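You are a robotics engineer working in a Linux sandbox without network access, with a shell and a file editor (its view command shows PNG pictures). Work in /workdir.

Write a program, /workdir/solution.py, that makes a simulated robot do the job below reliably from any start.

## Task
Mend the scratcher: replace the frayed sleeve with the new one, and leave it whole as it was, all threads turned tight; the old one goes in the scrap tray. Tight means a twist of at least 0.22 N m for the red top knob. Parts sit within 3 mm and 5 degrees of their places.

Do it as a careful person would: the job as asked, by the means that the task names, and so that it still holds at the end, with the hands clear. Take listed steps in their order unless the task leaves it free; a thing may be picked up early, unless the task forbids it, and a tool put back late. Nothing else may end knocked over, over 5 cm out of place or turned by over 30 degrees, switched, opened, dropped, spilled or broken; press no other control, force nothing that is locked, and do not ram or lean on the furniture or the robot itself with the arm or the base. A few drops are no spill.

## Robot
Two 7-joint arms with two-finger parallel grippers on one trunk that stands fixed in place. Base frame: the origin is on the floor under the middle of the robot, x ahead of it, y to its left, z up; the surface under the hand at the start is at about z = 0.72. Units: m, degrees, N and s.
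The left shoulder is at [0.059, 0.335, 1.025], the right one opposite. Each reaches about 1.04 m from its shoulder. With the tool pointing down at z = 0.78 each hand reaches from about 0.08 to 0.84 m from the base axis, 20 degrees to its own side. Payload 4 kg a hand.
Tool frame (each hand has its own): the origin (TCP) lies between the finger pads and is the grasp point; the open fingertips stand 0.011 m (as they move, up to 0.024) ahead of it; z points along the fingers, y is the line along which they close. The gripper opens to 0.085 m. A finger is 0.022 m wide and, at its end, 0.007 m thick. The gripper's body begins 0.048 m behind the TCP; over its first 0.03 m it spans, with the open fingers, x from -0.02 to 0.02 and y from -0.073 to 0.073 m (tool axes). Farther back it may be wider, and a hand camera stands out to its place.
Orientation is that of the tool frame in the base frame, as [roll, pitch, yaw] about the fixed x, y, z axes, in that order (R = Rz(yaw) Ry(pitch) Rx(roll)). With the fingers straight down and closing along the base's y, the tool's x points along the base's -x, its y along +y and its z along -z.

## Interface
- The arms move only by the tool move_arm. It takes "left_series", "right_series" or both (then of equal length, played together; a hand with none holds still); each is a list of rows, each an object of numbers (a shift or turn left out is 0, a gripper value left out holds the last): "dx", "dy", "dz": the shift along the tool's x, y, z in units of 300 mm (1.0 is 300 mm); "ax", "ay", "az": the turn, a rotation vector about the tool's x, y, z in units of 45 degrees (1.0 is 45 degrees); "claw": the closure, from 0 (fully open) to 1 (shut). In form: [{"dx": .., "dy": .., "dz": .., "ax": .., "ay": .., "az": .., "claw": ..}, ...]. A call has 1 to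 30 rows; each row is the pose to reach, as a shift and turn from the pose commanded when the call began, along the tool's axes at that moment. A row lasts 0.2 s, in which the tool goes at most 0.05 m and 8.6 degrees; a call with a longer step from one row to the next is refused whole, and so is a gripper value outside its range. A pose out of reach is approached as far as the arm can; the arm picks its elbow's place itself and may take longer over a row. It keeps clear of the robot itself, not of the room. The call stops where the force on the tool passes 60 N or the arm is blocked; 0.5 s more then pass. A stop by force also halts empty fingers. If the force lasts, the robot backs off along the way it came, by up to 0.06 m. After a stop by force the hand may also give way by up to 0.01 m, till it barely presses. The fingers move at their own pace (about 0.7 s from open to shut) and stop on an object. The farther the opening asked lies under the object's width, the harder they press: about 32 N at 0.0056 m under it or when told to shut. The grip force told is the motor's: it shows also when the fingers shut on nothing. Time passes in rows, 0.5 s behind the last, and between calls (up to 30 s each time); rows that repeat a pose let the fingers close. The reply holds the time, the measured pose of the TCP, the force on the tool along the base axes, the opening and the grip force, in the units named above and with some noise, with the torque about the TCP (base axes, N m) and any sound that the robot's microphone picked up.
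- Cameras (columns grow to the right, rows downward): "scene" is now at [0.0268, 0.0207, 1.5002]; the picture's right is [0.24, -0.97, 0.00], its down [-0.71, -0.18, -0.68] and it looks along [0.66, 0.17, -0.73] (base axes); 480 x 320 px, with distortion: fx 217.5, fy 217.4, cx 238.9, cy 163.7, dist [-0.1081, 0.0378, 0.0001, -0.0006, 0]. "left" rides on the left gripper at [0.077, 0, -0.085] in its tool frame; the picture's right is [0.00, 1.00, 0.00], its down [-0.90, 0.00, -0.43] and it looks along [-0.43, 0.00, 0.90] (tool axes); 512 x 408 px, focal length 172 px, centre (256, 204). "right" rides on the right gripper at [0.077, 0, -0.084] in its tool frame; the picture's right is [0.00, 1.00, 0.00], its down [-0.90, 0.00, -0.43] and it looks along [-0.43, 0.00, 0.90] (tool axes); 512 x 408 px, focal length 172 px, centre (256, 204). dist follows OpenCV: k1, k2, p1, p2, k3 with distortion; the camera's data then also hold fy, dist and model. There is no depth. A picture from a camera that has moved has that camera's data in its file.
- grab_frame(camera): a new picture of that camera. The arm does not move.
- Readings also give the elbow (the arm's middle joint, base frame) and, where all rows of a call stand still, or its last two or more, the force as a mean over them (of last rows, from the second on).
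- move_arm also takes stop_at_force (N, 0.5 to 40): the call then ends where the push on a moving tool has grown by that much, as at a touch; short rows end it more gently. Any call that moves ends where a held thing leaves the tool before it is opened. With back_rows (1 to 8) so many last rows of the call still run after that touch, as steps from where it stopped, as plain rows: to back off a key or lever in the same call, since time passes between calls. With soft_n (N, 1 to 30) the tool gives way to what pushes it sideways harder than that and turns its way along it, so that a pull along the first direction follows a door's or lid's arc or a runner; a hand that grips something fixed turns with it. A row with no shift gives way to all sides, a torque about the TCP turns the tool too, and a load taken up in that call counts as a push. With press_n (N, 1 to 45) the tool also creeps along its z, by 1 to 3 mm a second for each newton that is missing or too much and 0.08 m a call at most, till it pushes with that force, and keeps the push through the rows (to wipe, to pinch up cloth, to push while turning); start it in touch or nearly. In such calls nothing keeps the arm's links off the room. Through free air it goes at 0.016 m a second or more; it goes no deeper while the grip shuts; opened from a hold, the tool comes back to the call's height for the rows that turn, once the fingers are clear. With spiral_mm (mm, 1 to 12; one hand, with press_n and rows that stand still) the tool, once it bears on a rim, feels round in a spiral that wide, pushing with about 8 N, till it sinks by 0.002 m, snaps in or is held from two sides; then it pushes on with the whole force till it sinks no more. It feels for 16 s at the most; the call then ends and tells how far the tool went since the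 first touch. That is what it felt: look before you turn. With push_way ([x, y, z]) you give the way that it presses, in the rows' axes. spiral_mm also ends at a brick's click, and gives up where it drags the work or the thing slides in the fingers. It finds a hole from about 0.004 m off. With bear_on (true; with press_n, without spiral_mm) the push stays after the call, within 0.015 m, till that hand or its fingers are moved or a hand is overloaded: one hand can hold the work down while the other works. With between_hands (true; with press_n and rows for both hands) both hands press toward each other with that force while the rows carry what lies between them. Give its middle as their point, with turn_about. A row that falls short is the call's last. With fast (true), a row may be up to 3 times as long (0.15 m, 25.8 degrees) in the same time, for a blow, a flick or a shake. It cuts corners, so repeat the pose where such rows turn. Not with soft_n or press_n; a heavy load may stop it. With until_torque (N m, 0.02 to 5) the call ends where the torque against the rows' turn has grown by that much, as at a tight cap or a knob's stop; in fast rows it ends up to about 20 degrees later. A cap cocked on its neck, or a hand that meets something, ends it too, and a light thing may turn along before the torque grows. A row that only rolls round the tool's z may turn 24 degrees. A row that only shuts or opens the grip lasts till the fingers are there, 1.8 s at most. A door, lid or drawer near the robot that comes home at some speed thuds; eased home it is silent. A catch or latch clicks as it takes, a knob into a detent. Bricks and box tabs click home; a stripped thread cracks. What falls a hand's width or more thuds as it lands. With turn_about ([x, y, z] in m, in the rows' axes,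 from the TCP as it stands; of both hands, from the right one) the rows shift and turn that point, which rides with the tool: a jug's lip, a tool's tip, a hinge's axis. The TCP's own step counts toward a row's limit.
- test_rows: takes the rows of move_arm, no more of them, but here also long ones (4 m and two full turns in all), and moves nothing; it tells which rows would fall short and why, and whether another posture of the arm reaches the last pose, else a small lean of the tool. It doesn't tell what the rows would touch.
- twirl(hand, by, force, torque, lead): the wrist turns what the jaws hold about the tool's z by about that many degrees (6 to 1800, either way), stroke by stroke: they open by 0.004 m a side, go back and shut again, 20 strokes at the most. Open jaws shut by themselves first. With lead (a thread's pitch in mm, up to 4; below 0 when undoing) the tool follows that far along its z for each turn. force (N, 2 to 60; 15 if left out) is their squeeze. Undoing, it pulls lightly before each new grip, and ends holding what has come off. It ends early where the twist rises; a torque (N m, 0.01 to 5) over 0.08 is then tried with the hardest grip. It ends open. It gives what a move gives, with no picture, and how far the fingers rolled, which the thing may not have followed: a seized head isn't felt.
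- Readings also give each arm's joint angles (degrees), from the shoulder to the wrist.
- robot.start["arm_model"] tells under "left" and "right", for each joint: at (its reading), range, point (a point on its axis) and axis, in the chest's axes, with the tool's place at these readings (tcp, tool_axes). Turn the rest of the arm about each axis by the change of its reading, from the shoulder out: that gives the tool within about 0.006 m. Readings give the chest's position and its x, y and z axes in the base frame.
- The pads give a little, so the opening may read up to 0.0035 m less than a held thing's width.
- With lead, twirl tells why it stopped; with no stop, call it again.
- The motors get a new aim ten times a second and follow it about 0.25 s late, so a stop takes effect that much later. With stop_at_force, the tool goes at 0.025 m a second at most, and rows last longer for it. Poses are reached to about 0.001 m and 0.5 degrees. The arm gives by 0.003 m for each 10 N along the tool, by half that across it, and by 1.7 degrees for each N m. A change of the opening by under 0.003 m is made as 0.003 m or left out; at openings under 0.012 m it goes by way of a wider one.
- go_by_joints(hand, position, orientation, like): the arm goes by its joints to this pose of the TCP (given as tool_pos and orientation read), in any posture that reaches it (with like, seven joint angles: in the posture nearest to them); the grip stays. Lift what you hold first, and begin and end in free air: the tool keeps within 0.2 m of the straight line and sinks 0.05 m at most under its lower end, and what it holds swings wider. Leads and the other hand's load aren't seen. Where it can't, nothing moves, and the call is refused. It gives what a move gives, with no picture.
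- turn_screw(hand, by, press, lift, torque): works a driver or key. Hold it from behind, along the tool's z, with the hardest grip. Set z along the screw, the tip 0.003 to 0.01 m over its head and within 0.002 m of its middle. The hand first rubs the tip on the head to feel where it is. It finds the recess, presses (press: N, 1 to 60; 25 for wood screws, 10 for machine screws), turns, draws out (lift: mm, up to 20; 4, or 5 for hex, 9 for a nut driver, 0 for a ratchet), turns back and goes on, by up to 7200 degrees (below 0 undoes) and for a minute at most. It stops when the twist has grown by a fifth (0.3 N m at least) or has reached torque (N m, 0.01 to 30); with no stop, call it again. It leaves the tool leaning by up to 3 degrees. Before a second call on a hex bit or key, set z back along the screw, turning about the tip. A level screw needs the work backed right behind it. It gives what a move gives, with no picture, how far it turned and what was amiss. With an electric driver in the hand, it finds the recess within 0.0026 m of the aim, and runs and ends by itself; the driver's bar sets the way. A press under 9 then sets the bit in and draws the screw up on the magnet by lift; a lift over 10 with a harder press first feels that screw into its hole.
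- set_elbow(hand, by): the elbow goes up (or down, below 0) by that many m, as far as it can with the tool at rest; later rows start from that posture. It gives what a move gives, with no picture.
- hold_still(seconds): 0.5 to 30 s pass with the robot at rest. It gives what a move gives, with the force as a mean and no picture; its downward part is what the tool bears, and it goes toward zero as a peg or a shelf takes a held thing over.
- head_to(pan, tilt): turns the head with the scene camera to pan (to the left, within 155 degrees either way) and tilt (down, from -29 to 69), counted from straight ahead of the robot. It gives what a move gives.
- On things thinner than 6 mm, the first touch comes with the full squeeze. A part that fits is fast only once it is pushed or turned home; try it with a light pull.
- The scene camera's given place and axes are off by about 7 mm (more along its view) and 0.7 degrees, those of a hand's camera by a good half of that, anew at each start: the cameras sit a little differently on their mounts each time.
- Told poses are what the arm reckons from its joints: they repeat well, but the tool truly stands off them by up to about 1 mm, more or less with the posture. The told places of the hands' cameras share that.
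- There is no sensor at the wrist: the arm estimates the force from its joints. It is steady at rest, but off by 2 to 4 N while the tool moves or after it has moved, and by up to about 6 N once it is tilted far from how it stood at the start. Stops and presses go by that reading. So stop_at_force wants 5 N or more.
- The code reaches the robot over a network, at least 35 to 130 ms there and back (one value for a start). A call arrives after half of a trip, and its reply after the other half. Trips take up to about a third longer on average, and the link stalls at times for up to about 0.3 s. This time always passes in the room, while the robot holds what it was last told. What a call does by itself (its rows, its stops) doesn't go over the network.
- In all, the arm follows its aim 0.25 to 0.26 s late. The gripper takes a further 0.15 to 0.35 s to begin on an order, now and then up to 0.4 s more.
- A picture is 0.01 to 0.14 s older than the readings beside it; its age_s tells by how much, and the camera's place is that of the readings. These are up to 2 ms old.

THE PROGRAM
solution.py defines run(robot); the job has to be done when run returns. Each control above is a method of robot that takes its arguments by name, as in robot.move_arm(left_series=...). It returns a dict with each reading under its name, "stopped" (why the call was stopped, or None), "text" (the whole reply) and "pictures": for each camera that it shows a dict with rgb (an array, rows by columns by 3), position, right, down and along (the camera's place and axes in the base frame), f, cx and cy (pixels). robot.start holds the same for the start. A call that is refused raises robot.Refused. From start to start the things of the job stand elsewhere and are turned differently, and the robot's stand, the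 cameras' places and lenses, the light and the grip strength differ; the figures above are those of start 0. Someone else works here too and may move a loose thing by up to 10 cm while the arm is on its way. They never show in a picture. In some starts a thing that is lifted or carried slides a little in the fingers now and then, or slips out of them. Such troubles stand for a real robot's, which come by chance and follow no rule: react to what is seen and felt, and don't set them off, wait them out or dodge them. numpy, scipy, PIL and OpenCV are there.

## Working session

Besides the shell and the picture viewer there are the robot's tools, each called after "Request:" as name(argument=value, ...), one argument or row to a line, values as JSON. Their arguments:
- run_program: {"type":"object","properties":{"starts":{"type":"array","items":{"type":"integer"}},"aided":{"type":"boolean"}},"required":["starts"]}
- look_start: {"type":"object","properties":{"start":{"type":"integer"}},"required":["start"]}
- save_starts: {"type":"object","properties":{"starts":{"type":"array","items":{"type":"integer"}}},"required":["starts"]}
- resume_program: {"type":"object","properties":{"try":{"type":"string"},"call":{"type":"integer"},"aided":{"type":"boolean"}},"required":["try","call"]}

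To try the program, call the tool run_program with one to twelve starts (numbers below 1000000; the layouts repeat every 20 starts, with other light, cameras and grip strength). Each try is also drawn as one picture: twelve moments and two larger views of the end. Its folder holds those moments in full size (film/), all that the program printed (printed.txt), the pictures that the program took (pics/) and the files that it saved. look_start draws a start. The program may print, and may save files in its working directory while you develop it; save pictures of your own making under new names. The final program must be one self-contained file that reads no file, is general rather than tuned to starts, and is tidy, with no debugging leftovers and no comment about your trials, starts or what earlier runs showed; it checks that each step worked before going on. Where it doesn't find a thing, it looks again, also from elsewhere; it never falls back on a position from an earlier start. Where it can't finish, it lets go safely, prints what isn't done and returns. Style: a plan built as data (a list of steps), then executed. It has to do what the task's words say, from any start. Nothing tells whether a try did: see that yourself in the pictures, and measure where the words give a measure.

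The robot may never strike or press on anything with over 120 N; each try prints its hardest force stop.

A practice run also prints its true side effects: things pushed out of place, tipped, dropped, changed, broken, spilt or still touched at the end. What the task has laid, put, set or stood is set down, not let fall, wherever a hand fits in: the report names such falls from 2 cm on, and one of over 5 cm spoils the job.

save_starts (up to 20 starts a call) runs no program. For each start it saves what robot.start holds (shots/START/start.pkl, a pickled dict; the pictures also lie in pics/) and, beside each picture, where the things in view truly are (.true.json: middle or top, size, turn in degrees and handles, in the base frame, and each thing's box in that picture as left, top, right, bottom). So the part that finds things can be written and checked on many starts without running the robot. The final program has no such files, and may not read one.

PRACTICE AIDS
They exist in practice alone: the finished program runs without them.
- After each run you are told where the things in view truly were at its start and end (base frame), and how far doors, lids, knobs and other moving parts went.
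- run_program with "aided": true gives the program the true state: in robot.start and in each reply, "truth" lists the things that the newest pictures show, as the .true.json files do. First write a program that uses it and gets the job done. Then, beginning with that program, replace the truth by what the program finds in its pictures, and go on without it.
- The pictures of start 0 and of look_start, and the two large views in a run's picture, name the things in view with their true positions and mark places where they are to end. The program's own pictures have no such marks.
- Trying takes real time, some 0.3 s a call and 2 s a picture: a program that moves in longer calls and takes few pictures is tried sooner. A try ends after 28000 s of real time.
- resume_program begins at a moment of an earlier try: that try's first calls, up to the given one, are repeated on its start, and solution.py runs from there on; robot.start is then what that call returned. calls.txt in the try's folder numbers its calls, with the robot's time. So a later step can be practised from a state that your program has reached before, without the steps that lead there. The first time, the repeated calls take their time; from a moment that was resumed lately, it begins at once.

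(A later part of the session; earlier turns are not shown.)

```bash
cd /workdir && cat dev/src/c_arm.py dev/src/d_scene.py
```

```text
# ---------------------------------------------------------------- the arms

OPEN = 0.085
WRIST = 0.31  # from the TCP back to the wrist
HIGH = STUD_TOP + 0.07  # a TCP this high clears the whole scratcher
GUARD = 12.0  # N: ends a move that should meet nothing
SIDE_TILT = 65.0  # sleeves are held from the side, so that the post can pass through them
HARD_PINCH, LIGHT_PINCH, LOOSE_PINCH = 0.039, 0.0445, 0.064  # openings asked round the knob
REST_JOINTS = [-20, 6, 14, 100, -28, 72, 87]

CAMERA = np.array([0.077, 0.0, -0.085])  # in tool axes

# The open hand and the wrist as spheres in tool axes: x, y, z, radius.
HAND = np.array([[x, y * side, z, r] for side in (-1, 1) for x, y, z, r in (
    (0.006, 0.045, 0.012, 0.007), (-0.006, 0.045, 0.012, 0.007), (0, 0.049, -0.008, 0.013),
    (0, 0.053, -0.035, 0.02), (0, 0.053, -0.065, 0.022))]
    + [[0, 0, -0.09, 0.042], [0.077, 0, -0.095, 0.028]]
    + [[0, 0, z, 0.05] for z in np.arange(-0.14, -0.35, -0.04)])


class Link:
    """The robot's controls, keeping the newest readings."""

    def __init__(self, robot):
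        self.robot = robot
        self.readings = dict(robot.start)

    def call(self, control, **arguments):
        try:
            reply = getattr(self.robot, control)(**arguments)
        except self.robot.Refused as refusal:
            raise Trouble(f'{control} was refused: {refusal}') from refusal
        self.readings.update(reply)
        return reply

    def look(self, camera, mount=np.zeros(7)):
        return View(self.call('grab_frame', camera=camera)['pictures'][camera], mount)


class Arm:
    """One arm with its hand, its camera and the part that it holds."""

    def __init__(self, link, side):
        self.link, self.side = link, side
        self.sign = 1 if side == 'left' else -1
        self.shoulder = np.array([0.06, 0.335 * self.sign, 1.025])
        self.mount = np.zeros(7)
        self.resting = False
        self.load = None
        self.load_centre, self.load_axis = np.zeros(3), -UP  # in tool axes
        self.aim = self.pose()  # rows count from the commanded pose, which is kept here

    def read(self, name):
        return np.array(self.link.readings[f'{self.side}_{name}'], float)

    def pose(self):
        return self.read('tool_pos'), Rotation.from_euler('xyz', self.read('orientation'), degrees=True)

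    def look(self):
        return self.link.look(self.side, self.mount)

    def distance(self, point):
        return norm((point - self.shoulder)[:2])

    def reaches(self, position, rotation, slack=0.0):
        return 0.29 < norm(position - rotation.apply(UP * WRIST) - self.shoulder) < 0.723 + slack

    def heading(self, point, swing):
        """The heading at a point that is swung inwards by so much from straight out."""
        return heading_of(point - self.shoulder) - self.sign * swing

    def swing(self, position, rotation):
        return wrap(self.sign * (self.heading(position, 0) - heading_of(rotation.apply([0, 1.0, 0])) - 90))

    def easy_swing(self, point):
        return np.interp(self.distance(point), [0.36, 0.5, 0.6, 0.7, 0.8, 0.9], [85, 55, 45, 40, 35, 25])

    def between(self, start, end, pace):
        """Poses along a straight line, turning the way that keeps the wrist from winding up."""
        yaw = wrap(self.heading(end[0], 0) - self.heading(start[0], 0))
        yaw -= self.sign * (self.swing(*end) - self.swing(*start))
        rest = (start[1].inv() * Rotation.from_euler('z', -yaw, degrees=True) * end[1]).as_rotvec()
        count = int(max(norm(end[0] - start[0]) / pace, (abs(yaw) + np.degrees(norm(rest))) / 8)) + 1
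        return [(start[0] + share * (end[0] - start[0]),
                 Rotation.from_euler('z', share * yaw, degrees=True) * start[1] * Rotation.from_rotvec(share * rest))
                for share in np.arange(1, count + 1) / count]

    @staticmethod
    def row(shift=(0, 0, 0), turn=(0, 0, 0)):
        return dict(zip(('dx', 'dy', 'dz', 'ax', 'ay', 'az'),
                        [float(s) / 0.3 for s in shift] + [float(t) / 45 for t in turn]))

    def play(self, rows, end, **options):
        """Run rows that lead to the pose `end`; tells why they stopped, if they did."""
        self.resting = False
        stopped = self.link.call('move_arm', **{f'{self.side}_series': rows}, **options)['stopped']
        position, rotation = self.pose()
        miss, twist = position - end[0], (rotation * end[1].inv()).as_rotvec()
        if stopped or 'press_n' in options or norm(miss) > 0.004 or norm(twist) > 0.03:
            self.aim = position, rotation
        else:
            share = 0.25 if norm(self.read('contact_force')) < 6 else 0.0
            self.aim = end[0] + share * miss, Rotation.from_rotvec(share * twist) * end[1]
        part = self.load
        if part and self.read('grip_width') < 2 * part.radius - 0.0068:
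            part.place, part.centre, self.load = 'unknown', self.load_pose()[0], None
            raise Trouble(f'the {part.name} slipped out of the {self.side} hand')
        return stopped

    def try_move(self, *poses, pace=0.04, **options):
        """Go through the poses in straight lines; tells why it stopped short, if it did."""
        path = []
        for start, end in zip((self.aim,) + poses, poses):
            path += self.between(start, end, pace)
        while path:
            position, rotation = self.aim
            turns = [(rotation.inv() * pose[1]).as_rotvec(degrees=True) for pose in path[:30]]
            count = next((i for i, turn in enumerate(turns) if norm(turn) > 160), len(turns))
            rows = [self.row(rotation.inv().apply(pose[0] - position), turn)
                    for pose, turn in zip(path[:count], turns)]
            stopped = self.play(rows, path[count - 1], **options)
            if stopped:
                return stopped
            if norm(self.aim[0] - path[count - 1][0]) > 0.008:
                return 'the pose is out of reach'
            path = path[count:]
        return None

    def move(self, *poses, **options):
        stopped = self.try_move(*poses, **options)
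        if stopped:
            raise Trouble(f'the {self.side} arm did not get there: {stopped}')

    def creep(self, *poses):
        """A slow move among the things, which a light touch ends."""
        self.move(*poses, pace=0.01, stop_at_force=GUARD)

    def shifted(self, shift):
        return self.aim[0] + shift, self.aim[1]

    def lower(self, depth, force=6.0):
        """Go down by at most `depth`; tells whether something was touched."""
        return bool(self.try_move(self.shifted(-UP * depth), pace=0.005, stop_at_force=force))

    def travel(self, position, rotation):
        """Go to a pose above the things, by way of a safe height."""
        here, held = self.aim
        poses = [(position, rotation)]
        if norm((position - here)[:2]) > 0.03:
            for spot, turn in ((position, rotation), (here, held)):
                lifted = at_height(spot, max(spot[2], HIGH))
                while not self.reaches(lifted, turn) and lifted[2] > max(spot[2], HIGH - 0.015):
                    lifted = lifted - UP * 0.005
                poses.insert(0, (lifted, turn))
        self.move(*poses)

    def grip(self, width):
        self.play([{'claw': 1 - width / OPEN}], self.aim)
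        return float(self.read('grip_width'))

    def open(self):
        if self.read('grip_width') < OPEN - 0.004:
            self.grip(OPEN)

    def steady_torque(self):
        """The torque about the vertical, read at rest."""
        self.link.call('hold_still', seconds=0.5)
        return self.read('ft_torque')[2]

    def rest(self):
        """Go to a pose and posture in which the arm neither hides the table nor hinders the other."""
        if self.resting:
            return
        position, rotation = np.array([0.45, 0.42 * self.sign, 1.08]), attitude(-45 * self.sign, 25)
        if self.aim[0][2] < HIGH + 0.05:
            self.travel(position, rotation)
        if abs(self.read('joint angles') - REST_JOINTS).max() > 30:
            self.link.call('go_by_joints', hand=self.side, position=position.tolist(), like=REST_JOINTS,
                           orientation=rotation.as_euler('xyz', degrees=True).tolist())
            self.aim = self.pose()
        if norm(self.aim[0] - position) > 0.005:
            self.move((position, rotation))
        self.resting = True

    def note_load(self, part, centre, axis):
        position, rotation = self.pose()
        self.load, part.place = part, 'hand'
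        self.load_centre, self.load_axis = rotation.inv().apply(centre - position), rotation.inv().apply(axis)

    def load_pose(self):
        """Centre and axis of the held part."""
        position, rotation = self.pose()
        return position + rotation.apply(self.load_centre), rotation.apply(self.load_axis)

    def placing(self, centre, rotation):
        """The pose with this rotation that brings the held part's centre to a place."""
        return centre - rotation.apply(self.load_centre), rotation

    def upright(self, rotation):
        """The nearest rotation in which the held part stands upright."""
        return turn_between(rotation.apply(self.load_axis), UP) * rotation

    def feel_down(self, force, width_mm):
        """Press the held part down and let it feel round for the post."""
        way = self.aim[1].inv().apply(-UP).tolist()
        self.play([self.row()] * 3, self.aim, press_n=force, spiral_mm=width_mm, push_way=way)

    def room_to_turn(self, centre, sense):
        """How far the hand can turn about the vertical through `centre` (+1: anticlockwise)."""
        position, rotation = self.aim
        limit = 160 if lean_of(rotation.apply(-UP)) < 5 else 75
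        most = limit + sense * self.sign * self.swing(position, rotation)
        for angle in range(0, int(most), 2):
            turn = Rotation.from_euler('z', sense * (angle + 2), degrees=True)
            if not self.reaches(centre + turn.apply(position - centre), turn * rotation, 0.004):
                return angle
        return max(most, 0)

    def revolve(self, centre, angle, rise=0.0, step=24.0, **options):
        """Turn about the vertical through `centre`, anticlockwise from above, while rising."""
        position, rotation = self.aim
        way = rotation.inv().apply(UP)
        if lean_of(-way) < 5:
            way, centre = -UP, position
        else:
            step = min(step, 8.0)
            options['turn_about'] = rotation.inv().apply(centre - position).tolist()
        count = int(abs(angle) / step) + 1
        rows = [self.row(way * rise * i / count, way * angle * i / count) for i in range(1, count + 1)]
        turn = Rotation.from_rotvec(rotation.apply(way) * angle, degrees=True)
        return self.play(rows, (centre + turn.apply(position - centre) + UP * rise, turn * rotation), **options)


# ---------------------------------------------------------------- the scene

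def box_gap(points, centre, heading, half):
    """Horizontal distance from points to a rectangle."""
    offsets = (points - centre) @ np.array([level(heading), level(heading + 90)]).T
    return norm(np.maximum(abs(offsets) - half, 0))


def apart(points, point):
    """Horizontal distance."""
    return norm((points - point)[..., :2])


def grasp(part, centre, heading, tilt):
    """The tool's pose on a part that stands upright at `centre`."""
    rotation = attitude(heading, tilt)
    if part.is_ball:
        return centre - rotation.apply(UP * (0.012 if tilt else 0.008)), rotation
    if part.above < 0.02:  # only the fingertips' lower corners can hold a thin part
        return centre + UP * 0.0135 - level(heading) * 0.007, rotation
    return centre + UP * 0.015, rotation


def way_in(position, rotation):
    """The poses from which a grasp is looked at: from above the things, and from close by."""
    ahead = rotation.apply(UP) * [1, 1, 0]
    near = position - ahead * 0.075 + UP * (0.042 - 0.03 * norm(ahead))
    top = max(near[2], HIGH - 0.02)
    return (at_height(near - ahead * 0.35 * (top - near[2]), top), rotation), (near, rotation)


def settling(part, axis_in_tool):
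    """The tilt at which to set a part down so that it stands, or at least lies nearer to that.

    Returns the number of regrasps that will still be needed, with a fraction for the strain.
    The knob stays put not only on its flat, but also leaning by 60, 120 or 150 degrees.
    """
    tilts = np.arange(-25, 64 if part.is_ball else 71, 1.0)
    axes = attitude_range(tilts).apply(axis_in_tool)
    leans = np.degrees(np.arccos(np.clip(axes[:, 2], -1, 1)))
    if part.is_ball:
        rests = [(0, 0, 22), (1, 60, 7), (2, 120, 7), (2.5, 150, 7), (3, 180, 10)]
    else:
        rests = [(0, 0, 20), (1, 90, 5)]
    costs = np.min([np.where(abs(leans - lean) < slack, steps, 9) + abs(leans - lean) / 100
                    for steps, lean, slack in rests], axis=0)
    return costs.min(), tilts[costs.argmin()]


def attitude_range(tilts):
    return Rotation.from_euler('ZYZ', [[0, 180 - tilt, 180] for tilt in tilts], degrees=True)


class Scene:
    """Where the things are, and where there is room."""

    def __init__(self, arms):
        self.arms = arms
        self.parts = make_parts()
        self.post = self.plate_heading = self.tray = self.tray_heading = None
        self.map = self.free = self.inland = self.clutter = None

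    def move_post(self, post, heading=None):
        self.post = at_height(post, PLATE_TOP)
        self.plate_heading = self.plate_heading if heading is None else heading
        for part in self.parts.values():
            if part.place == 'post':
                part.centre = at_height(post, part.seat if part.centre is None else part.centre[2])

    def seat(self, part):
        return at_height(self.post, part.seat)

    def loose(self, but):
        return [part for part in self.parts.values() if part is not but and part.place in ('table', 'tray')]

    def plate_gap(self, points):
        return box_gap(points, self.post, self.plate_heading, PLATE_HALF)

    def tray_gap(self, points):
        return box_gap(points, self.tray, self.tray_heading, TRAY_HALF)

    def ground(self, point):
        """The height of what lies under a point."""
        return PLATE_TOP if self.plate_gap(point) == 0 else TRAY_FLOOR if self.tray_gap(point) == 0 else TABLE

    def draw_map(self, view):
        """Map the distance to anything but bare table, to the table's edge and to tall clutter."""
        grid = self.map = Grid(np.array([0.55, 0.0, TABLE]), 0.85, 0.01)

        def distances(mask):
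            return cv2.distanceTransform(mask.astype(np.uint8), cv2.DIST_L2, 5) * grid.cell

        def opened(mask):
            return cv2.morphologyEx(cv2.medianBlur(mask.astype(np.uint8), 3), cv2.MORPH_OPEN, np.ones((3, 3)))

        redness, warmth, light = np.moveaxis(grid.read(view, view.tone) - view.wood, -1, 0)
        labels = cv2.connectedComponents(opened((abs(redness) < 0.2) & (abs(warmth) < 0.24) & (light > -0.7)),
                                         connectivity=4)[1]
        table = labels == np.bincount(labels[(apart(grid.points, self.post) < 0.25) & (labels > 0)]).argmax()
        hull = cv2.convexHull(cv2.findNonZero(table.astype(np.uint8)))
        self.free = distances(table)
        self.inland = distances(cv2.fillConvexPoly(np.zeros(table.shape, np.uint8), hull, 1))
        pale = (warmth < -0.35) & (light > -0.1) & (redness > -0.5)
        self.clutter = distances(1 - opened(pale & (self.inland > 0.02) & (self.plate_gap(grid.points) > 0.03)))

    def on_map(self, values, points):
        cells = np.round((points - self.map.points[0, 0])[..., :2] / self.map.cell).astype(int)
        return values[tuple(np.moveaxis(np.clip(cells, 0, len(values) - 1), -1, 0))]

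    def room(self, poses, part, spheres=HAND, berth=0.0):
        """The least gap between the hand in these poses and all things but `part`.

        The post and what is on it count as wider by `berth`, or not at all if that is None.
        """
        points = np.concatenate([position + rotation.apply(spheres[:, :3]) for position, rotation in poses])
        things = [(self.plate_gap(points), PLATE_TOP),
                  (self.on_map(self.clutter, points) + 0.2 * (points[:, 2] - TABLE), TABLE + 0.27)]
        if part.centre is None or part.place == 'hand' or self.tray_gap(part.centre) > 0:
            things.append((self.tray_gap(points), TRAY_RIM))
        for other in self.loose(part):
            wide = other.radius if other.axis[2] > 0.9 else np.hypot(other.radius, other.below)
            things.append((apart(points, other.centre) - wide - 0.003, other.centre[2] + max(other.above, other.depth(other.axis))))
        if berth is not None:
            stack = [other.centre[2] + other.above for other in self.parts.values() if other.place == 'post']
            things += [(apart(points, self.post) - POST_RADIUS - berth, STUD_TOP),
                       (apart(points, self.post) - 0.031, max(stack, default=PLATE_TOP))]
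        gaps = [np.hypot(np.maximum(gap, 0), np.maximum(points[:, 2] - top, 0)) for gap, top in things]
        return np.min(np.array(gaps) - np.tile(spheres[:, 3], len(poses)))

    def tilt_for(self, arm, part):
        """The knob is held from straight above if the arm gets there, else from aslant."""
        if not part.is_ball:
            return SIDE_TILT
        return 0.0 if arm.reaches(at_height(self.post, HIGH - 0.015), attitude(0, 0)) else 35.0

    def approach(self, arm, part, centre, tilt=None):
        """The heading from which the hand best gets at a place, and the room that it has there."""
        tilt = self.tilt_for(arm, part) if tilt is None else tilt
        berth = None if apart(centre, self.post) < 0.02 else 0.0
        choices = []
        for change in (0, 15, -15, 30, -30, 45, -45, 60, -60, 75, -75, -90, -105):
            swing = arm.easy_swing(centre) + change
            pose = grasp(part, centre, arm.heading(centre, swing), tilt)
            poses = [pose, *way_in(*pose), (at_height(pose[0], HIGH - 0.02), pose[1])]
            if (10 if tilt > 45 else -70) <= swing <= 115 and all(arm.reaches(*each) for each in poses):
                room = self.room(poses, part, berth=berth)
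                choices.append((min(room, 0.015) - abs(change) * 5e-5, arm.heading(centre, swing), room))
                if room > 0.015:
                    break
        return max(choices)[1:] if choices else (None, -1.0)

    def heading_for(self, arm, part, centre, tilt=None):
        heading, _ = self.approach(arm, part, centre, tilt)
        if heading is None:
            raise Trouble(f'the {arm.side} arm cannot get the {part.name} at {np.round(centre, 2)}')
        return heading

    def best_arm(self, part, places, arms):
        """Of these arms the one that gets at all the places best, or None."""
        merits = []
        for arm in arms:
            room = min(self.approach(arm, part, place)[1] for place in places)
            if room > (0.002 if part.place == 'table' else -0.5):
                far = max(arm.distance(place) for place in places)
                merits.append((20 * min(room, 0.01) - far + 0.03 * (not arm.resting), arm))
        return max(merits, key=lambda merit: merit[0])[1] if merits else None

    def ways_to_right(self, arm, part):
        """Grasps from above on a fallen part, as (cost, offset from its centre, rotation)."""
        if part.is_ball or part.axis[2] > 0.7:
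            headings = heading_of(part.axis) + np.arange(0, 360, 15)
        else:
            headings = heading_of(part.axis) + np.array([0, 180])
        for heading in headings:
            for tilt in (-25, -15, -5, 5, 20, 35, 50):
                rotation = attitude(heading, tilt)
                axis = part.axis if part.is_ball or part.axis[2] > 0.7 else np.sign(part.axis @ level(heading)) * part.axis
                if part.is_ball:
                    offsets = [rotation.apply(UP) * -0.012]
                elif part.axis[2] > 0.7:
                    offsets = [UP * max(0.016, part.above - 0.012)] * (abs(tilt) < 21)
                else:
                    offsets = [axis * min(0.012, part.above / 2) + UP * rise for rise in (0.006, 0.016)]
                for extra, offset in enumerate(offsets):
                    poses = [(part.centre + offset + UP * rise, rotation) for rise in (0, 0.05, 0.1, 0.16, 0.21)]
                    swing = arm.swing(*poses[0])
                    if abs(swing - 10) > (150 if tilt < 10 else 80) or not all(arm.reaches(*pose) for pose in poses):
                        continue
                    room = self.room(poses, part)
                    if room > 0.001:
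                        steps = settling(part, rotation.inv().apply(axis))[0]
                        yield (steps + 0.1 * extra - 25 * min(room, 0.012) + abs(swing - 30) / 1500
                               + 0.3 * arm.distance(part.centre), offset, rotation, axis)

    def corridors(self, part):
        """Where the hands will have to be, low down, for the steps with the other parts."""
        bottom = self.parts['new']
        wanted = [(arm, bottom, self.seat(bottom)) for arm in self.arms]
        wanted.append((self.arms[0], bottom, self.tray + UP * bottom.below))
        wanted += [(min(self.arms, key=lambda arm: arm.distance(other.centre)), other, other.centre)
                   for other in self.loose(part) if other.place == 'table']
        points = [self.post[None]]
        for arm, other, centre in wanted:
            heading, _ = self.approach(arm, other, centre)
            if heading is not None:
                pose = grasp(other, centre, heading, self.tilt_for(arm, other))
                points += [position + rotation.apply(HAND[:, :3]) for position, rotation in (pose, way_in(*pose)[1])]
        points = np.concatenate(points)
        return points[points[:, 2] - 0.06 < TABLE + part.below + part.above]

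    def free_spot(self, arm, part, near, taker=None):
        """A clear place for a part, well in from the table's edges and out of the hands' way."""
        taker = taker or arm
        spots = self.map.points[::2, ::2].reshape(-1, 3)
        gap = np.min([self.on_map(self.free, spots), self.plate_gap(spots), self.tray_gap(spots)]
                     + [apart(spots, other.centre) - 0.05 for other in self.loose(part)], axis=0)
        spots, gap = spots[gap > 0.06], gap[gap > 0.06]
        cost = apart(spots, near) - 1.5 * np.minimum(gap, 0.09) - np.minimum(self.on_map(self.inland, spots), 0.27)
        for each in (arm, taker):
            far = apart(spots, each.shoulder)
            cost += 0.4 * np.maximum(far - 0.55, 0) + np.maximum(0.33 - far, 0)
        cost += 0.15 * (apart(spots[:, None], self.corridors(part)).min(axis=1) < 0.085)
        best = 0.0, None
        for centre in spots[np.argsort(cost)[:200]] + UP * part.below:
            room = min(self.approach(each, part, centre)[1] for each in {arm, taker})
            if room > best[0]:
                best = room, centre
            if room > 0.014:
                break
        if best[1] is None:
            raise Trouble(f'there is no free place for the {part.name}')
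        return best[1]

    def carrying_heights(self, arm, poses, berth):
        """For each pose the lowest height of the TCP at which hand and load clear the things."""
        part = arm.load
        spheres = np.vstack([HAND, [*arm.load_centre, np.hypot(part.radius, part.below)]])
        heights = []
        for position, rotation in poses:
            hang = part.depth(rotation.apply(arm.load_axis)) - rotation.apply(arm.load_centre)[2]
            top = STUD_TOP + 0.012 + hang
            heights.append(next((z for z in np.arange(TRAY_RIM + 0.012 + hang, top, 0.03)
                                 if self.room([(at_height(position, z), rotation)], part, spheres, berth) > 0.012), top))
        return heights
```

```bash
cd /workdir && cat dev/src/e_job.py
```

```text
# ---------------------------------------------------------------- the job

class Job:
    """The steps of the plan, and the looking and handling that they are made of."""

    def __init__(self, robot):
        self.link = Link(robot)
        self.arms = {side: Arm(self.link, side) for side in ('left', 'right')}
        self.scene = Scene(list(self.arms.values()))
        self.parts = self.scene.parts
        self.head_error = np.zeros(3)

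    def use(self, arm):
        """Send the other arm to rest."""
        for other in self.arms.values():
            if other is not arm:
                other.rest()
        return arm

    def nearest_arm(self, point):
        return self.use(min(self.arms.values(), key=lambda arm: arm.distance(point) + 0.08 * arm.resting))

    # -- looking

    def post_has_moved(self):
        """Check the scratcher's place with the head camera."""
        plate = find_plate(self.link.look('scene'), self.scene.post + self.head_error, 0.13)
        if plate and apart(plate[0] - self.head_error, self.scene.post) > 0.012:
            self.scene.move_post(plate[0] - self.head_error, plate[1])
            return True
        return False

    def see_post(self, arm, part):
        """Measure the post with the empty hand, turned as it will be when it brings the part."""
        scene = self.scene
        for back in (0.11, 0.11, 0.16, 0.07):
            seat = scene.seat(part)
            position, rotation = grasp(part, seat, scene.heading_for(arm, part, seat), scene.tilt_for(arm, part))
            arm.travel(at_height(position - rotation.apply(UP) * back, HIGH - 0.02), rotation)
            plate = find_plate(arm.look(), scene.post, 0.12)
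            if not plate:
                self.post_has_moved()
                continue
            scene.move_post(*plate[:2])
            if apart(plate[0], seat) < 0.01:
                return
        raise Trouble('the post is not to be seen')

    def track(self, arm, part):
        """Measure a part anew with the hand camera; tells how far it is from where it was thought."""
        view, before, scene = arm.look(), part.centre, self.scene
        if part.is_ball:
            found = find_ball(view, part, before, 0.12, self.possible(part))
            if found and part.place != 'post' and abs(found.centre[2] - before[2]) < 0.02:
                sight = found.centre - view.eye
                found.centre = view.eye + sight * (before[2] - view.eye[2]) / sight[2]
        elif part.axis[2] > 0.98:
            found = find_standing(view, part, before, 0.12, self.possible(part))
        else:
            found = Sighting(*fit_part(view, part, before, part.axis, (0.003, 0.003, 0.002, 3, 3, 3), (6, 4, 3, 2)))
            found = found if found.score > 0.3 else None
        if part.place == 'post':
            plate = find_plate(view, found.centre if found else scene.post, 0.02 if found else 0.12)
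            if plate and not found and not part.is_ball:
                centre, _, share = fit_part(view, part, at_height(plate[0], before[2]), UP, (0.001, 0.001, 0, 0, 0, 0))
                found = Sighting(centre, UP, share) if share > 0.4 else None
            if plate and found and apart(plate[0], found.centre) > 0.012:
                found = None
            elif found:
                scene.move_post(found.centre, plate and plate[1])
        if not found:
            part.place = 'unknown'
            raise Trouble(f'the {part.name} is not where it was')
        part.centre = found.centre
        return norm(part.centre - before)

    def track_load(self, arm):
        """Measure how the part sits in the fingers."""
        part, view = arm.load, arm.look()
        centre, axis = arm.load_pose()
        if part.is_ball:
            found = find_ball(view, part, centre, 0.02)
            centre = found and found.centre
        else:
            centre, axis, share = fit_part(view, part, centre, axis, (0.004, 0.004, 0.004, 4, 4, 0), (8, 5, 3, 2, 2))
            centre = centre if share > 0.4 else None
        if centre is None:
            raise Trouble(f'the {part.name} does not sit in the fingers as it should')
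        arm.note_load(part, centre, axis)

    def possible(self, part, refuted=()):
        """A test of whether the part can be at a place: over the table, and where nothing else is."""
        scene = self.scene
        taken = [other.centre for other in scene.loose(part)] + list(refuted)
        if part.place != 'post':
            taken.append(scene.post)

        def allowed(points):
            good = (scene.on_map(scene.inland, points) > 0) & (scene.on_map(scene.clutter, points) > 0)
            for point in taken:
                good = good & (apart(points, point) > 0.028)
            return good
        return allowed if part.place != 'post' else anywhere

    def view_from_above(self, arm, part, point, ahead=0.03, aside=0.0, lowest=HIGH):
        """A picture straight down, with `point` so far ahead and aside, from as low as is safe."""
        heading = arm.heading(point, min(arm.easy_swing(point), 60))
        rotation = attitude(heading, 25)
        position = point - level(heading) * ahead - level(heading + 90) * aside - rotation.apply(CAMERA)
        for _ in range(40):
            if arm.reaches(at_height(position, HIGH), rotation):
                break
            position = position + unit(at_height(arm.shoulder, position[2]) - position) * 0.01
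        z = next((z for z in np.arange(lowest, HIGH, 0.03) if arm.reaches(at_height(position, z), rotation)
                  and self.scene.room([(at_height(position, z), rotation)], part) > 0.03), HIGH)
        arm.travel(at_height(position, z), rotation)
        return arm.look()

    def spot(self, view, part, near, within, refuted=()):
        """The best sighting of a part, standing or lying, on the table or on the plate."""
        scene, allowed = self.scene, self.possible(part, refuted)
        if part.is_ball:
            return find_ball(view, part, at_height(near, TABLE + 0.03), within,
                             lambda centre: allowed(centre) and abs(centre[2] - scene.ground(centre) - 0.02) < 0.03)
        found = []
        for ground in (TABLE, PLATE_TOP) if scene.plate_gap(near) < within else (TABLE,):
            def there(points, on_plate=ground > TABLE):
                return allowed(points) & ((scene.plate_gap(points) == 0) == on_plate)
            found.append(find_standing(view, part, at_height(near, ground + part.below), within, there))
            if part.above > 0.02:
                found.append(find_lying(view, part, at_height(near, ground + part.radius), within, there))
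        return max(filter(None, found), key=lambda sighting: sighting.score, default=None)

    def inspect(self, part, near):
        """Look closely from above at how a part lies; tells whether it is there."""
        arm = self.nearest_arm(near)
        if part.is_ball:
            views = [self.view_from_above(arm, part, near, *offset, TABLE + 0.1)
                     for offset in ((0.11, 0), (0.02, 0.11), (0.02, -0.11), (-0.045, 0))]
            found = knob_pose(views, part, near)
            if found and found.centre[2] - self.scene.ground(found.centre) < 0.019 and found.axis[2] > 0:
                found.axis = UP
            if found:
                found.centre[2] = self.scene.ground(found.centre) + min(part.depth(found.axis), 0.0235)
        else:
            found = self.spot(self.view_from_above(arm, part, near, lowest=TABLE + 0.14), part, near, 0.05)
        if found:
            part.place, part.centre, part.axis = 'table', found.centre, found.axis * np.sign(
                1 if part.is_ball else found.axis[2] + 1e-9)
        return bool(found)

    def find_on_post(self, part):
        """See whether a part is on the post, at its seat or caught on top."""
        arm = self.nearest_arm(self.scene.post)
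        self.see_post(arm, part)
        view, seat = arm.look(), self.scene.seat(part)
        if part.is_ball:
            found = [find_ball(view, part, seat, 0.01)]
        else:
            found = [find_standing(view, part, at_height(seat, z), 0.007) for z in (part.seat, POST_TOP + part.below)]
        found = max(filter(None, found), key=lambda sighting: sighting.score, default=None)
        if found:
            part.place, part.centre, part.axis = 'post', found.centre, UP
        return bool(found)

    def search(self, part):
        """Look for a part: first about where it was last, then all over the table."""
        stations = [np.array([x, y, TABLE]) for y in (-0.35, 0.0, 0.35) for x in (0.68, 0.42)]
        last = part.centre
        if last is not None:
            if apart(last, self.scene.post) < 0.025 and self.find_on_post(part):
                return
            stations = [last] + sorted(stations, key=lambda station: apart(station, last))
        refuted = []
        for station in stations:
            view = self.view_from_above(self.nearest_arm(station), part, station, 0.08)
            for _ in range(2):
                found = self.spot(view, part, station, 0.33, refuted)
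                if not found:
                    break
                if self.inspect(part, found.centre):
                    return
                refuted.append(found.centre)
        if last is None or not self.find_on_post(part):
            raise Trouble(f'the {part.name} is nowhere to be seen')

    # -- handling

    def reach_round(self, arm, part):
        """Bring the open fingers round a standing part, looking at it again at each stage."""
        scene = self.scene
        arm.open()
        for _ in range(5):
            heading, tilt = scene.heading_for(arm, part, part.centre), scene.tilt_for(arm, part)
            arm.travel(*way_in(*grasp(part, part.centre, heading, tilt))[0])
            if self.track(arm, part) > 0.02:
                continue
            near = way_in(*grasp(part, part.centre, heading, tilt))[1]
            if norm(near[0] - arm.aim[0]) > 0.03:
                arm.creep(near)
                if self.track(arm, part) > 0.012:
                    continue
            arm.creep(grasp(part, part.centre, heading, tilt))
            moved = self.track(arm, part)
            if moved < 0.008:
                if moved > (0.0008 if part.is_ball else 0.002):
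                    arm.creep(grasp(part, part.centre, heading, tilt))
                return
        raise Trouble(f'the {part.name} does not stay in its place')

    @staticmethod
    def close_on(arm, part):
        """Close the fingers, which centres the part between them, and check that it is there."""
        width = arm.grip(2 * part.radius - 0.009)
        if abs(width - 2 * part.radius) > 0.005:
            raise Trouble(f'the fingers missed the {part.name}')
        arm.note_load(part, part.centre, part.axis)
        arm.load_centre[1] = arm.load_axis[1] = 0.0
        arm.load_axis = unit(arm.load_axis)

    def lift_off_post(self, arm):
        """Draw the held part up till it is clear of the stud, if it is round the post."""
        for _ in range(3):
            centre, axis = arm.load_pose()
            rise = STUD_TOP + 0.012 + arm.load.depth(axis) - centre[2]
            if rise < 0.004 or apart(centre, self.scene.post) > 0.03:
                return
            arm.creep(arm.shifted(UP * rise))
            self.track_load(arm)

    def carry(self, arm, centre, rotation, berth=0.0):
        """Bring the held part over a place, keeping as low as the things on the way allow."""
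        self.lift_off_post(arm)
        start = arm.aim
        end = at_height(arm.placing(centre, rotation)[0], start[0][2]), rotation
        line = [start] + arm.between(start, end, 0.025)
        heights = self.scene.carrying_heights(arm, line, berth)
        poses = [start]
        for step in range(len(line) - 1):
            z = max(heights[step:step + 2])
            if abs(z - poses[-1][0][2]) > 0.01:
                poses.append((at_height(line[step][0], z), line[step][1]))
            poses.append((at_height(line[step + 1][0], z), line[step + 1][1]))
        arm.move(*poses[1:], pace=0.028)

    def hover(self, arm, centre):
        """Bring the held part over a place, turned as it is best set down."""
        part, tilt = arm.load, settling(arm.load, arm.load_axis)[1]
        self.carry(arm, centre, attitude(self.scene.heading_for(arm, part, centre, tilt), tilt))

    def let_go(self, arm, place):
        part, arm.load = arm.load, None
        part.place, (part.centre, part.axis) = place, arm.load_pose()
        arm.open()
        arm.move(way_in(*arm.aim)[1], pace=0.02)

    def set_down(self, arm, centre, place='table'):
        """Lower the held part till it rests at a place, let go, and see how it stays."""
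        part, ground = arm.load, self.scene.ground(centre)
        if apart(arm.load_pose()[0], centre) > 0.005 or abs(arm.load_pose()[1][2]) < 0.99:
            self.hover(arm, centre)
        resting = ground + part.depth(arm.load_pose()[1])
        if not arm.lower(arm.load_pose()[0][2] - resting + 0.015) or arm.load_pose()[0][2] > resting + 0.018:
            raise Trouble(f'the {part.name} did not come to rest at the expected height')
        self.let_go(arm, place)
        if part.axis[2] > 0.98:
            part.centre, part.axis = at_height(part.centre, ground + part.below), UP
            self.track(arm, part)
        elif not self.inspect(part, part.centre):
            part.place = 'unknown'

    def right_up(self, part, taker):
        """Take a fallen or awkwardly placed part from above, and set it down better."""
        ways = [(*way, arm) for arm in self.arms.values() for way in self.scene.ways_to_right(arm, part)]
        if not ways:
            raise Trouble(f'no hand gets at the {part.name}')
        _, offset, rotation, part.axis, arm = min(ways, key=lambda way: way[0])
        self.use(arm).open()
        arm.travel(at_height(part.centre + offset, HIGH - 0.02), rotation)
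        arm.creep((part.centre + offset + UP * 0.05, rotation))
        if self.track(arm, part) > 0.01:
            return
        arm.creep((part.centre + offset, rotation))
        self.close_on(arm, part)
        self.set_down(arm, self.scene.free_spot(arm, part, part.centre, taker))

    def make_ready(self, part, goal=None, sides=('left', 'right')):
        """See to it that a part stands where an arm can take it, on to `goal`; returns that arm."""
        scene, arms = self.scene, [self.arms[side] for side in sides]
        for _ in range(8):
            if part.place == 'unknown':
                self.search(part)
            stands = part.axis[2] > 0.98 and (part.place == 'post' or scene.plate_gap(part.centre) > 0)
            arm = stands and scene.best_arm(part, [part.centre] + [goal] * (goal is not None), arms)
            if arm:
                return self.use(arm)
            if part.place == 'post':
                break
            self.right_up(part, min(arms, key=lambda each: each.distance(scene.post if goal is None else goal)))
        raise Trouble(f'the {part.name} cannot be got hold of')

    def bring_over_post(self, arm, part):
        """Take a part and hold it upright just above the stud."""
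        scene = self.scene
        self.see_post(arm, part)
        self.reach_round(arm, part)
        self.close_on(arm, part)
        seat = scene.seat(part)
        rotation = attitude(scene.heading_for(arm, part, seat), scene.tilt_for(arm, part))
        self.carry(arm, seat, rotation, berth=0.09)
        self.track_load(arm)
        if lean_of(rotation.apply(arm.load_axis)) > 10:
            raise Trouble(f'the {part.name} has turned in the fingers')
        arm.move(arm.placing(at_height(seat, STUD_TOP + 0.008 + part.below), arm.upright(rotation)))
        if self.post_has_moved():
            raise Trouble('the scratcher has been moved')

    # -- the knob's thread

    @staticmethod
    def pinch(arm, width):
        if abs(arm.grip(width) - 0.047) > 0.004:
            raise Trouble('the fingers missed the knob')

    def loosen(self, arm, knob, turns):
        """Turn the knob anticlockwise in strokes, following it up its thread."""
        left = turns * 360
        while left > 1:
            arm.revolve(knob.centre, -min(arm.room_to_turn(knob.centre, -1), left))
            self.pinch(arm, HARD_PINCH)
            angle = min(arm.room_to_turn(knob.centre, 1), left)
            rise = min(angle / 360 * PITCH, knob.seat + THREAD_TURNS * PITCH - knob.centre[2])
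            if angle < min(left, 20) or arm.revolve(knob.centre, angle, rise):
                raise Trouble('the hand cannot turn the knob')
            knob.centre = knob.centre + UP * rise
            left -= angle
            arm.grip(LOOSE_PINCH)

    def turn_down(self, arm, knob, width, most=360, rewind=True, **options):
        """One clockwise stroke; returns its angle and the twist that the knob bore at its end."""
        if rewind and arm.room_to_turn(knob.centre, -1) < most:
            arm.revolve(knob.centre, arm.room_to_turn(knob.centre, 1))
        self.pinch(arm, width)
        angle = min(most, arm.room_to_turn(knob.centre, -1))
        drop = np.clip(knob.centre[2] - knob.seat, 0, angle / 360 * PITCH)
        arm.revolve(knob.centre, -angle, -drop, **options)
        knob.centre = knob.centre - UP * drop
        loaded = arm.steady_torque()
        arm.grip(LOOSE_PINCH)
        return angle, loaded - arm.steady_torque()

    @staticmethod
    def unwind(arm, centre):
        """Turn the open hand back to its easy heading."""
        if lean_of(arm.aim[1].apply(-UP)) < 5:
            arm.revolve(centre, arm.sign * (arm.swing(*arm.aim) - arm.easy_swing(centre)))

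    def seat_knob(self, arm, knob):
        """Set the knob on the stud, and give it a first turn before letting go."""
        self.bring_over_post(arm, knob)
        arm.revolve(arm.load_pose()[0], arm.room_to_turn(arm.load_pose()[0], 1) / 2)
        arm.move(arm.placing(at_height(self.scene.post, arm.load_pose()[0][2]), arm.aim[1]))
        arm.lower(0.03, 5.0)
        for _ in range(3):
            self.track_load(arm)
            if abs(arm.load_pose()[0][2] - (knob.seat + THREAD_TURNS * PITCH)) < 0.0022:
                break
            arm.feel_down(6, 4)
        else:
            raise Trouble('the knob does not find the stud')
        knob.place, knob.centre, arm.load = 'post', arm.load_pose()[0], None
        self.turn_down(arm, knob, HARD_PINCH, rewind=False, press_n=4, push_way=arm.aim[1].inv().apply(-UP).tolist())

    # -- the steps of the plan

    def survey(self):
        """Find the scratcher and the tray with the head camera, and map the table."""
        self.stand_clear()
        for pan, tilt in ((0, 52), (20, 48), (-20, 48), (0, 40), (0, 64)):
            self.link.call('head_to', pan=pan, tilt=tilt)
            view = self.link.look('scene')
            plate = find_plate(view, np.array([0.55, 0.0]), 0.45)
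            tray = find_tray(view, np.array([0.55, 0.2]), 0.6)
            if plate and tray:
                self.scene.move_post(*plate[:2])
                self.scene.tray, self.scene.tray_heading = tray[:2]
                self.scene.draw_map(view)
                return
        raise Trouble('the scratcher or the scrap tray is not to be seen')

    def calibrate(self, side):
        """Work out a hand camera's mounting error from several views of the knob."""
        arm, knob, scene = self.use(self.arms[side]), self.parts['knob'], self.scene
        views = [(0, 60, 0, 0.17), (0, 65, 0, 0.075), (-25, 35, -75, 0.07), (-25, 35, 75, 0.07), (-25, 45, 0, 0.07)]
        if scene.tilt_for(arm, knob) == 0:
            views += [(85, 0, 0, 0.048), (-85, 0, 0, 0.048)]
        sightings = []
        for change, tilt, roll, back in views:
            swing = arm.easy_swing(knob.centre) * (tilt > 0) + change
            rotation = attitude(arm.heading(knob.centre, swing), tilt, roll)
            position = at_height(knob.centre, knob.seat) - rotation.apply(UP * back) + UP * 0.025 * (tilt > 0)
            if not arm.reaches(position, rotation):
                continue
            arm.move((position, rotation))
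            view = self.link.look(side)
            found = find_ball(view, knob, knob.centre, 0.13)
            if not found:
                raise Trouble('the knob is not to be seen')
            if apart(found.centre, knob.centre) > 0.02 and sightings:
                scene.move_post(found.centre)
                raise Trouble('the scratcher has been moved')
            scene.move_post(found.centre)
            sightings.append((view, found.centre))
        if len(sightings) < 4:
            raise Trouble(f'the {side} camera got too few views of the knob')
        mount, centre, miss = fit_mount(sightings, knob.seat)
        if miss > 0.002:
            raise Trouble(f'the views of the {side} camera disagree')
        arm.mount = mount
        scene.move_post(centre)
        arm.rest()
        plate = find_plate(self.link.look('scene'), centre, 0.04)
        if plate and apart(plate[0], centre) < 0.03:
            self.head_error = plate[0] - scene.post

    def locate(self, name):
        self.search(self.parts[name])

    def unscrew(self, name):
        """Unscrew the knob and stand it on the table."""
        knob = self.parts[name]
        arm = self.make_ready(knob)
        if knob.place != 'post':
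            return
        self.reach_round(arm, knob)
        turns = THREAD_TURNS + 0.6 - max(0.0, knob.centre[2] - knob.seat - 0.001) / PITCH
        for _ in range(4):
            arm.grip(LOOSE_PINCH)
            self.loosen(arm, knob, turns)
            self.unwind(arm, knob.centre)
            self.close_on(arm, knob)
            seated = arm.aim
            if not arm.try_move(arm.shifted(UP * 0.016), pace=0.003, stop_at_force=7):
                self.set_down(arm, self.scene.free_spot(arm, knob, self.scene.post))
                return
            arm.load, knob.place, turns = None, 'post', 1.5
            arm.move(seated)
        raise Trouble('the knob does not come off')

    def put_aside(self, name):
        """Draw a part off the post and stand it on the table."""
        part = self.parts[name]
        arm = self.make_ready(part)
        if part.place == 'post':
            self.reach_round(arm, part)
            self.close_on(arm, part)
            self.set_down(arm, self.scene.free_spot(arm, part, self.scene.post))
            self.make_ready(part)

    def scrap(self, name):
        """Draw a part off the post and set it down in the tray."""
        part, scene = self.parts[name], self.scene

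        def see_tray():
            tray = find_tray(self.link.look('scene'), scene.tray, 0.15)
            if tray:
                scene.tray, scene.tray_heading = tray[0] - self.head_error, tray[1]

        def in_tray():
            see_tray()
            return box_gap(part.centre, scene.tray, scene.tray_heading, np.subtract(TRAY_HALF, 0.018)) == 0

        if part.place == 'unknown':
            self.search(part)
        if not in_tray():
            arm = self.make_ready(part, scene.tray + UP * part.below,
                                  [min(self.arms.values(), key=lambda each: each.distance(scene.tray)).side])
            self.reach_round(arm, part)
            self.close_on(arm, part)
            self.hover(arm, scene.tray + UP * part.below)
            see_tray()
            self.set_down(arm, scene.tray + UP * part.below)
            if part.place == 'unknown' or not in_tray():
                raise Trouble(f'the {part.name} is not in the tray')
        part.place = 'tray'

    def slide_on(self, name):
        """Put a sleeve or the collar over the post, and lower it on to its seat."""
        part = self.parts[name]
        arm = self.make_ready(part, self.scene.seat(part))
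        if part.place == 'post' and part.centre[2] < part.seat + 0.003:
            return
        self.bring_over_post(arm, part)
        for _ in range(4):
            touched = arm.lower(max(arm.load_pose()[0][2] - part.seat, 0) + 0.008, 7.0)
            if touched and arm.load_pose()[0][2] < part.seat + 0.004:
                break
            arm.feel_down(10, 5)
        if abs(arm.load_pose()[0][2] - part.seat) > 0.006:
            raise Trouble(f'the {part.name} does not go down to its seat')
        self.let_go(arm, 'post')
        part.centre, part.axis = at_height(part.centre, part.seat), UP
        self.track(arm, part)

    def screw_on(self, name):
        """Set the knob on the stud, run it down, and turn it tight."""
        knob = self.parts[name]
        if knob.place == 'table' and not self.inspect(knob, knob.centre):
            knob.place = 'unknown'
        arm = self.make_ready(knob, self.scene.seat(knob))
        if knob.place == 'post':
            self.reach_round(arm, knob)
            arm.grip(LOOSE_PINCH)
        else:
            self.seat_knob(arm, knob)
        turned = twist = 0.0
        while twist < 0.8 * TIGHT and turned < (THREAD_TURNS + 2) * 360:
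            angle, twist = self.turn_down(arm, knob, LIGHT_PINCH)
            print('twist', round(twist, 2), round(turned))
            turned += max(angle, 30)
        for _ in range(4):
            if twist > 1.5 * TIGHT:
                break
            _, twist = self.turn_down(arm, knob, HARD_PINCH, 25, step=1.5, until_torque=0.4)
            print('nip', round(twist, 2))
        self.unwind(arm, knob.centre)
        arm.open()
        arm.move(way_in(*arm.aim)[1])
        self.track(arm, knob)
        if knob.centre[2] > knob.seat + 0.002:
            self.unscrew(name)
            raise Trouble('the knob did not run down its thread')
        if twist < 1.2 * TIGHT:
            raise Trouble('the knob is not tight yet')

    def stand_clear(self):
        for arm in self.arms.values():
            arm.rest()

    def recover(self):
        """Put down what is held, take the hands out of the things and see where the scratcher is."""
        for arm in self.arms.values():
            if arm.load:
                self.set_down(arm, self.scene.free_spot(arm, arm.load, arm.load_pose()[0]))
            if not arm.resting:
                arm.open()
                if arm.aim[0][2] < HIGH - 0.025:
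                    arm.creep((at_height(arm.aim[0], HIGH - 0.02), arm.aim[1]))
        if self.scene.post is not None:
            self.post_has_moved()


PLAN = [
    ('find the scratcher and the tray', Job.survey, ()),
    ('calibrate the left camera', Job.calibrate, ('left',)),
    ('calibrate the right camera', Job.calibrate, ('right',)),
    ('find the new sleeve', Job.locate, ('new',)),
    ('unscrew the knob', Job.unscrew, ('knob',)),
    ('take off the blue sleeve', Job.put_aside, ('blue',)),
    ('take off the collar', Job.put_aside, ('collar',)),
    ('put the frayed sleeve in the scrap tray', Job.scrap, ('frayed',)),
    ('put on the new sleeve', Job.slide_on, ('new',)),
    ('put the collar back', Job.slide_on, ('collar',)),
    ('put the blue sleeve back', Job.slide_on, ('blue',)),
    ('screw the knob on tight', Job.screw_on, ('knob',)),
    ('take the hands away', Job.stand_clear, ()),
]
TRIES = 5


def attempt(job, action, arguments):
    """Do one step, trying again after trouble; tells whether it got done."""
    for _ in range(TRIES):
        try:
            action(job, *arguments)
            return True
        except Trouble as trouble:
            print(f'  {trouble}')
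        for _ in range(TRIES):
            try:
                job.recover()
                break
            except Trouble as trouble:
                print(f'  {trouble}')
    return False


def run(robot):
    job = Job(robot)
    for number, (title, action, arguments) in enumerate(PLAN):
        print(title)
        if not attempt(job, action, arguments):
            attempt(job, Job.stand_clear, ())
            print('Not done: ' + '; '.join(step[0] for step in PLAN[number:]) + '.')
            return
    print('The scratcher is mended.')
```

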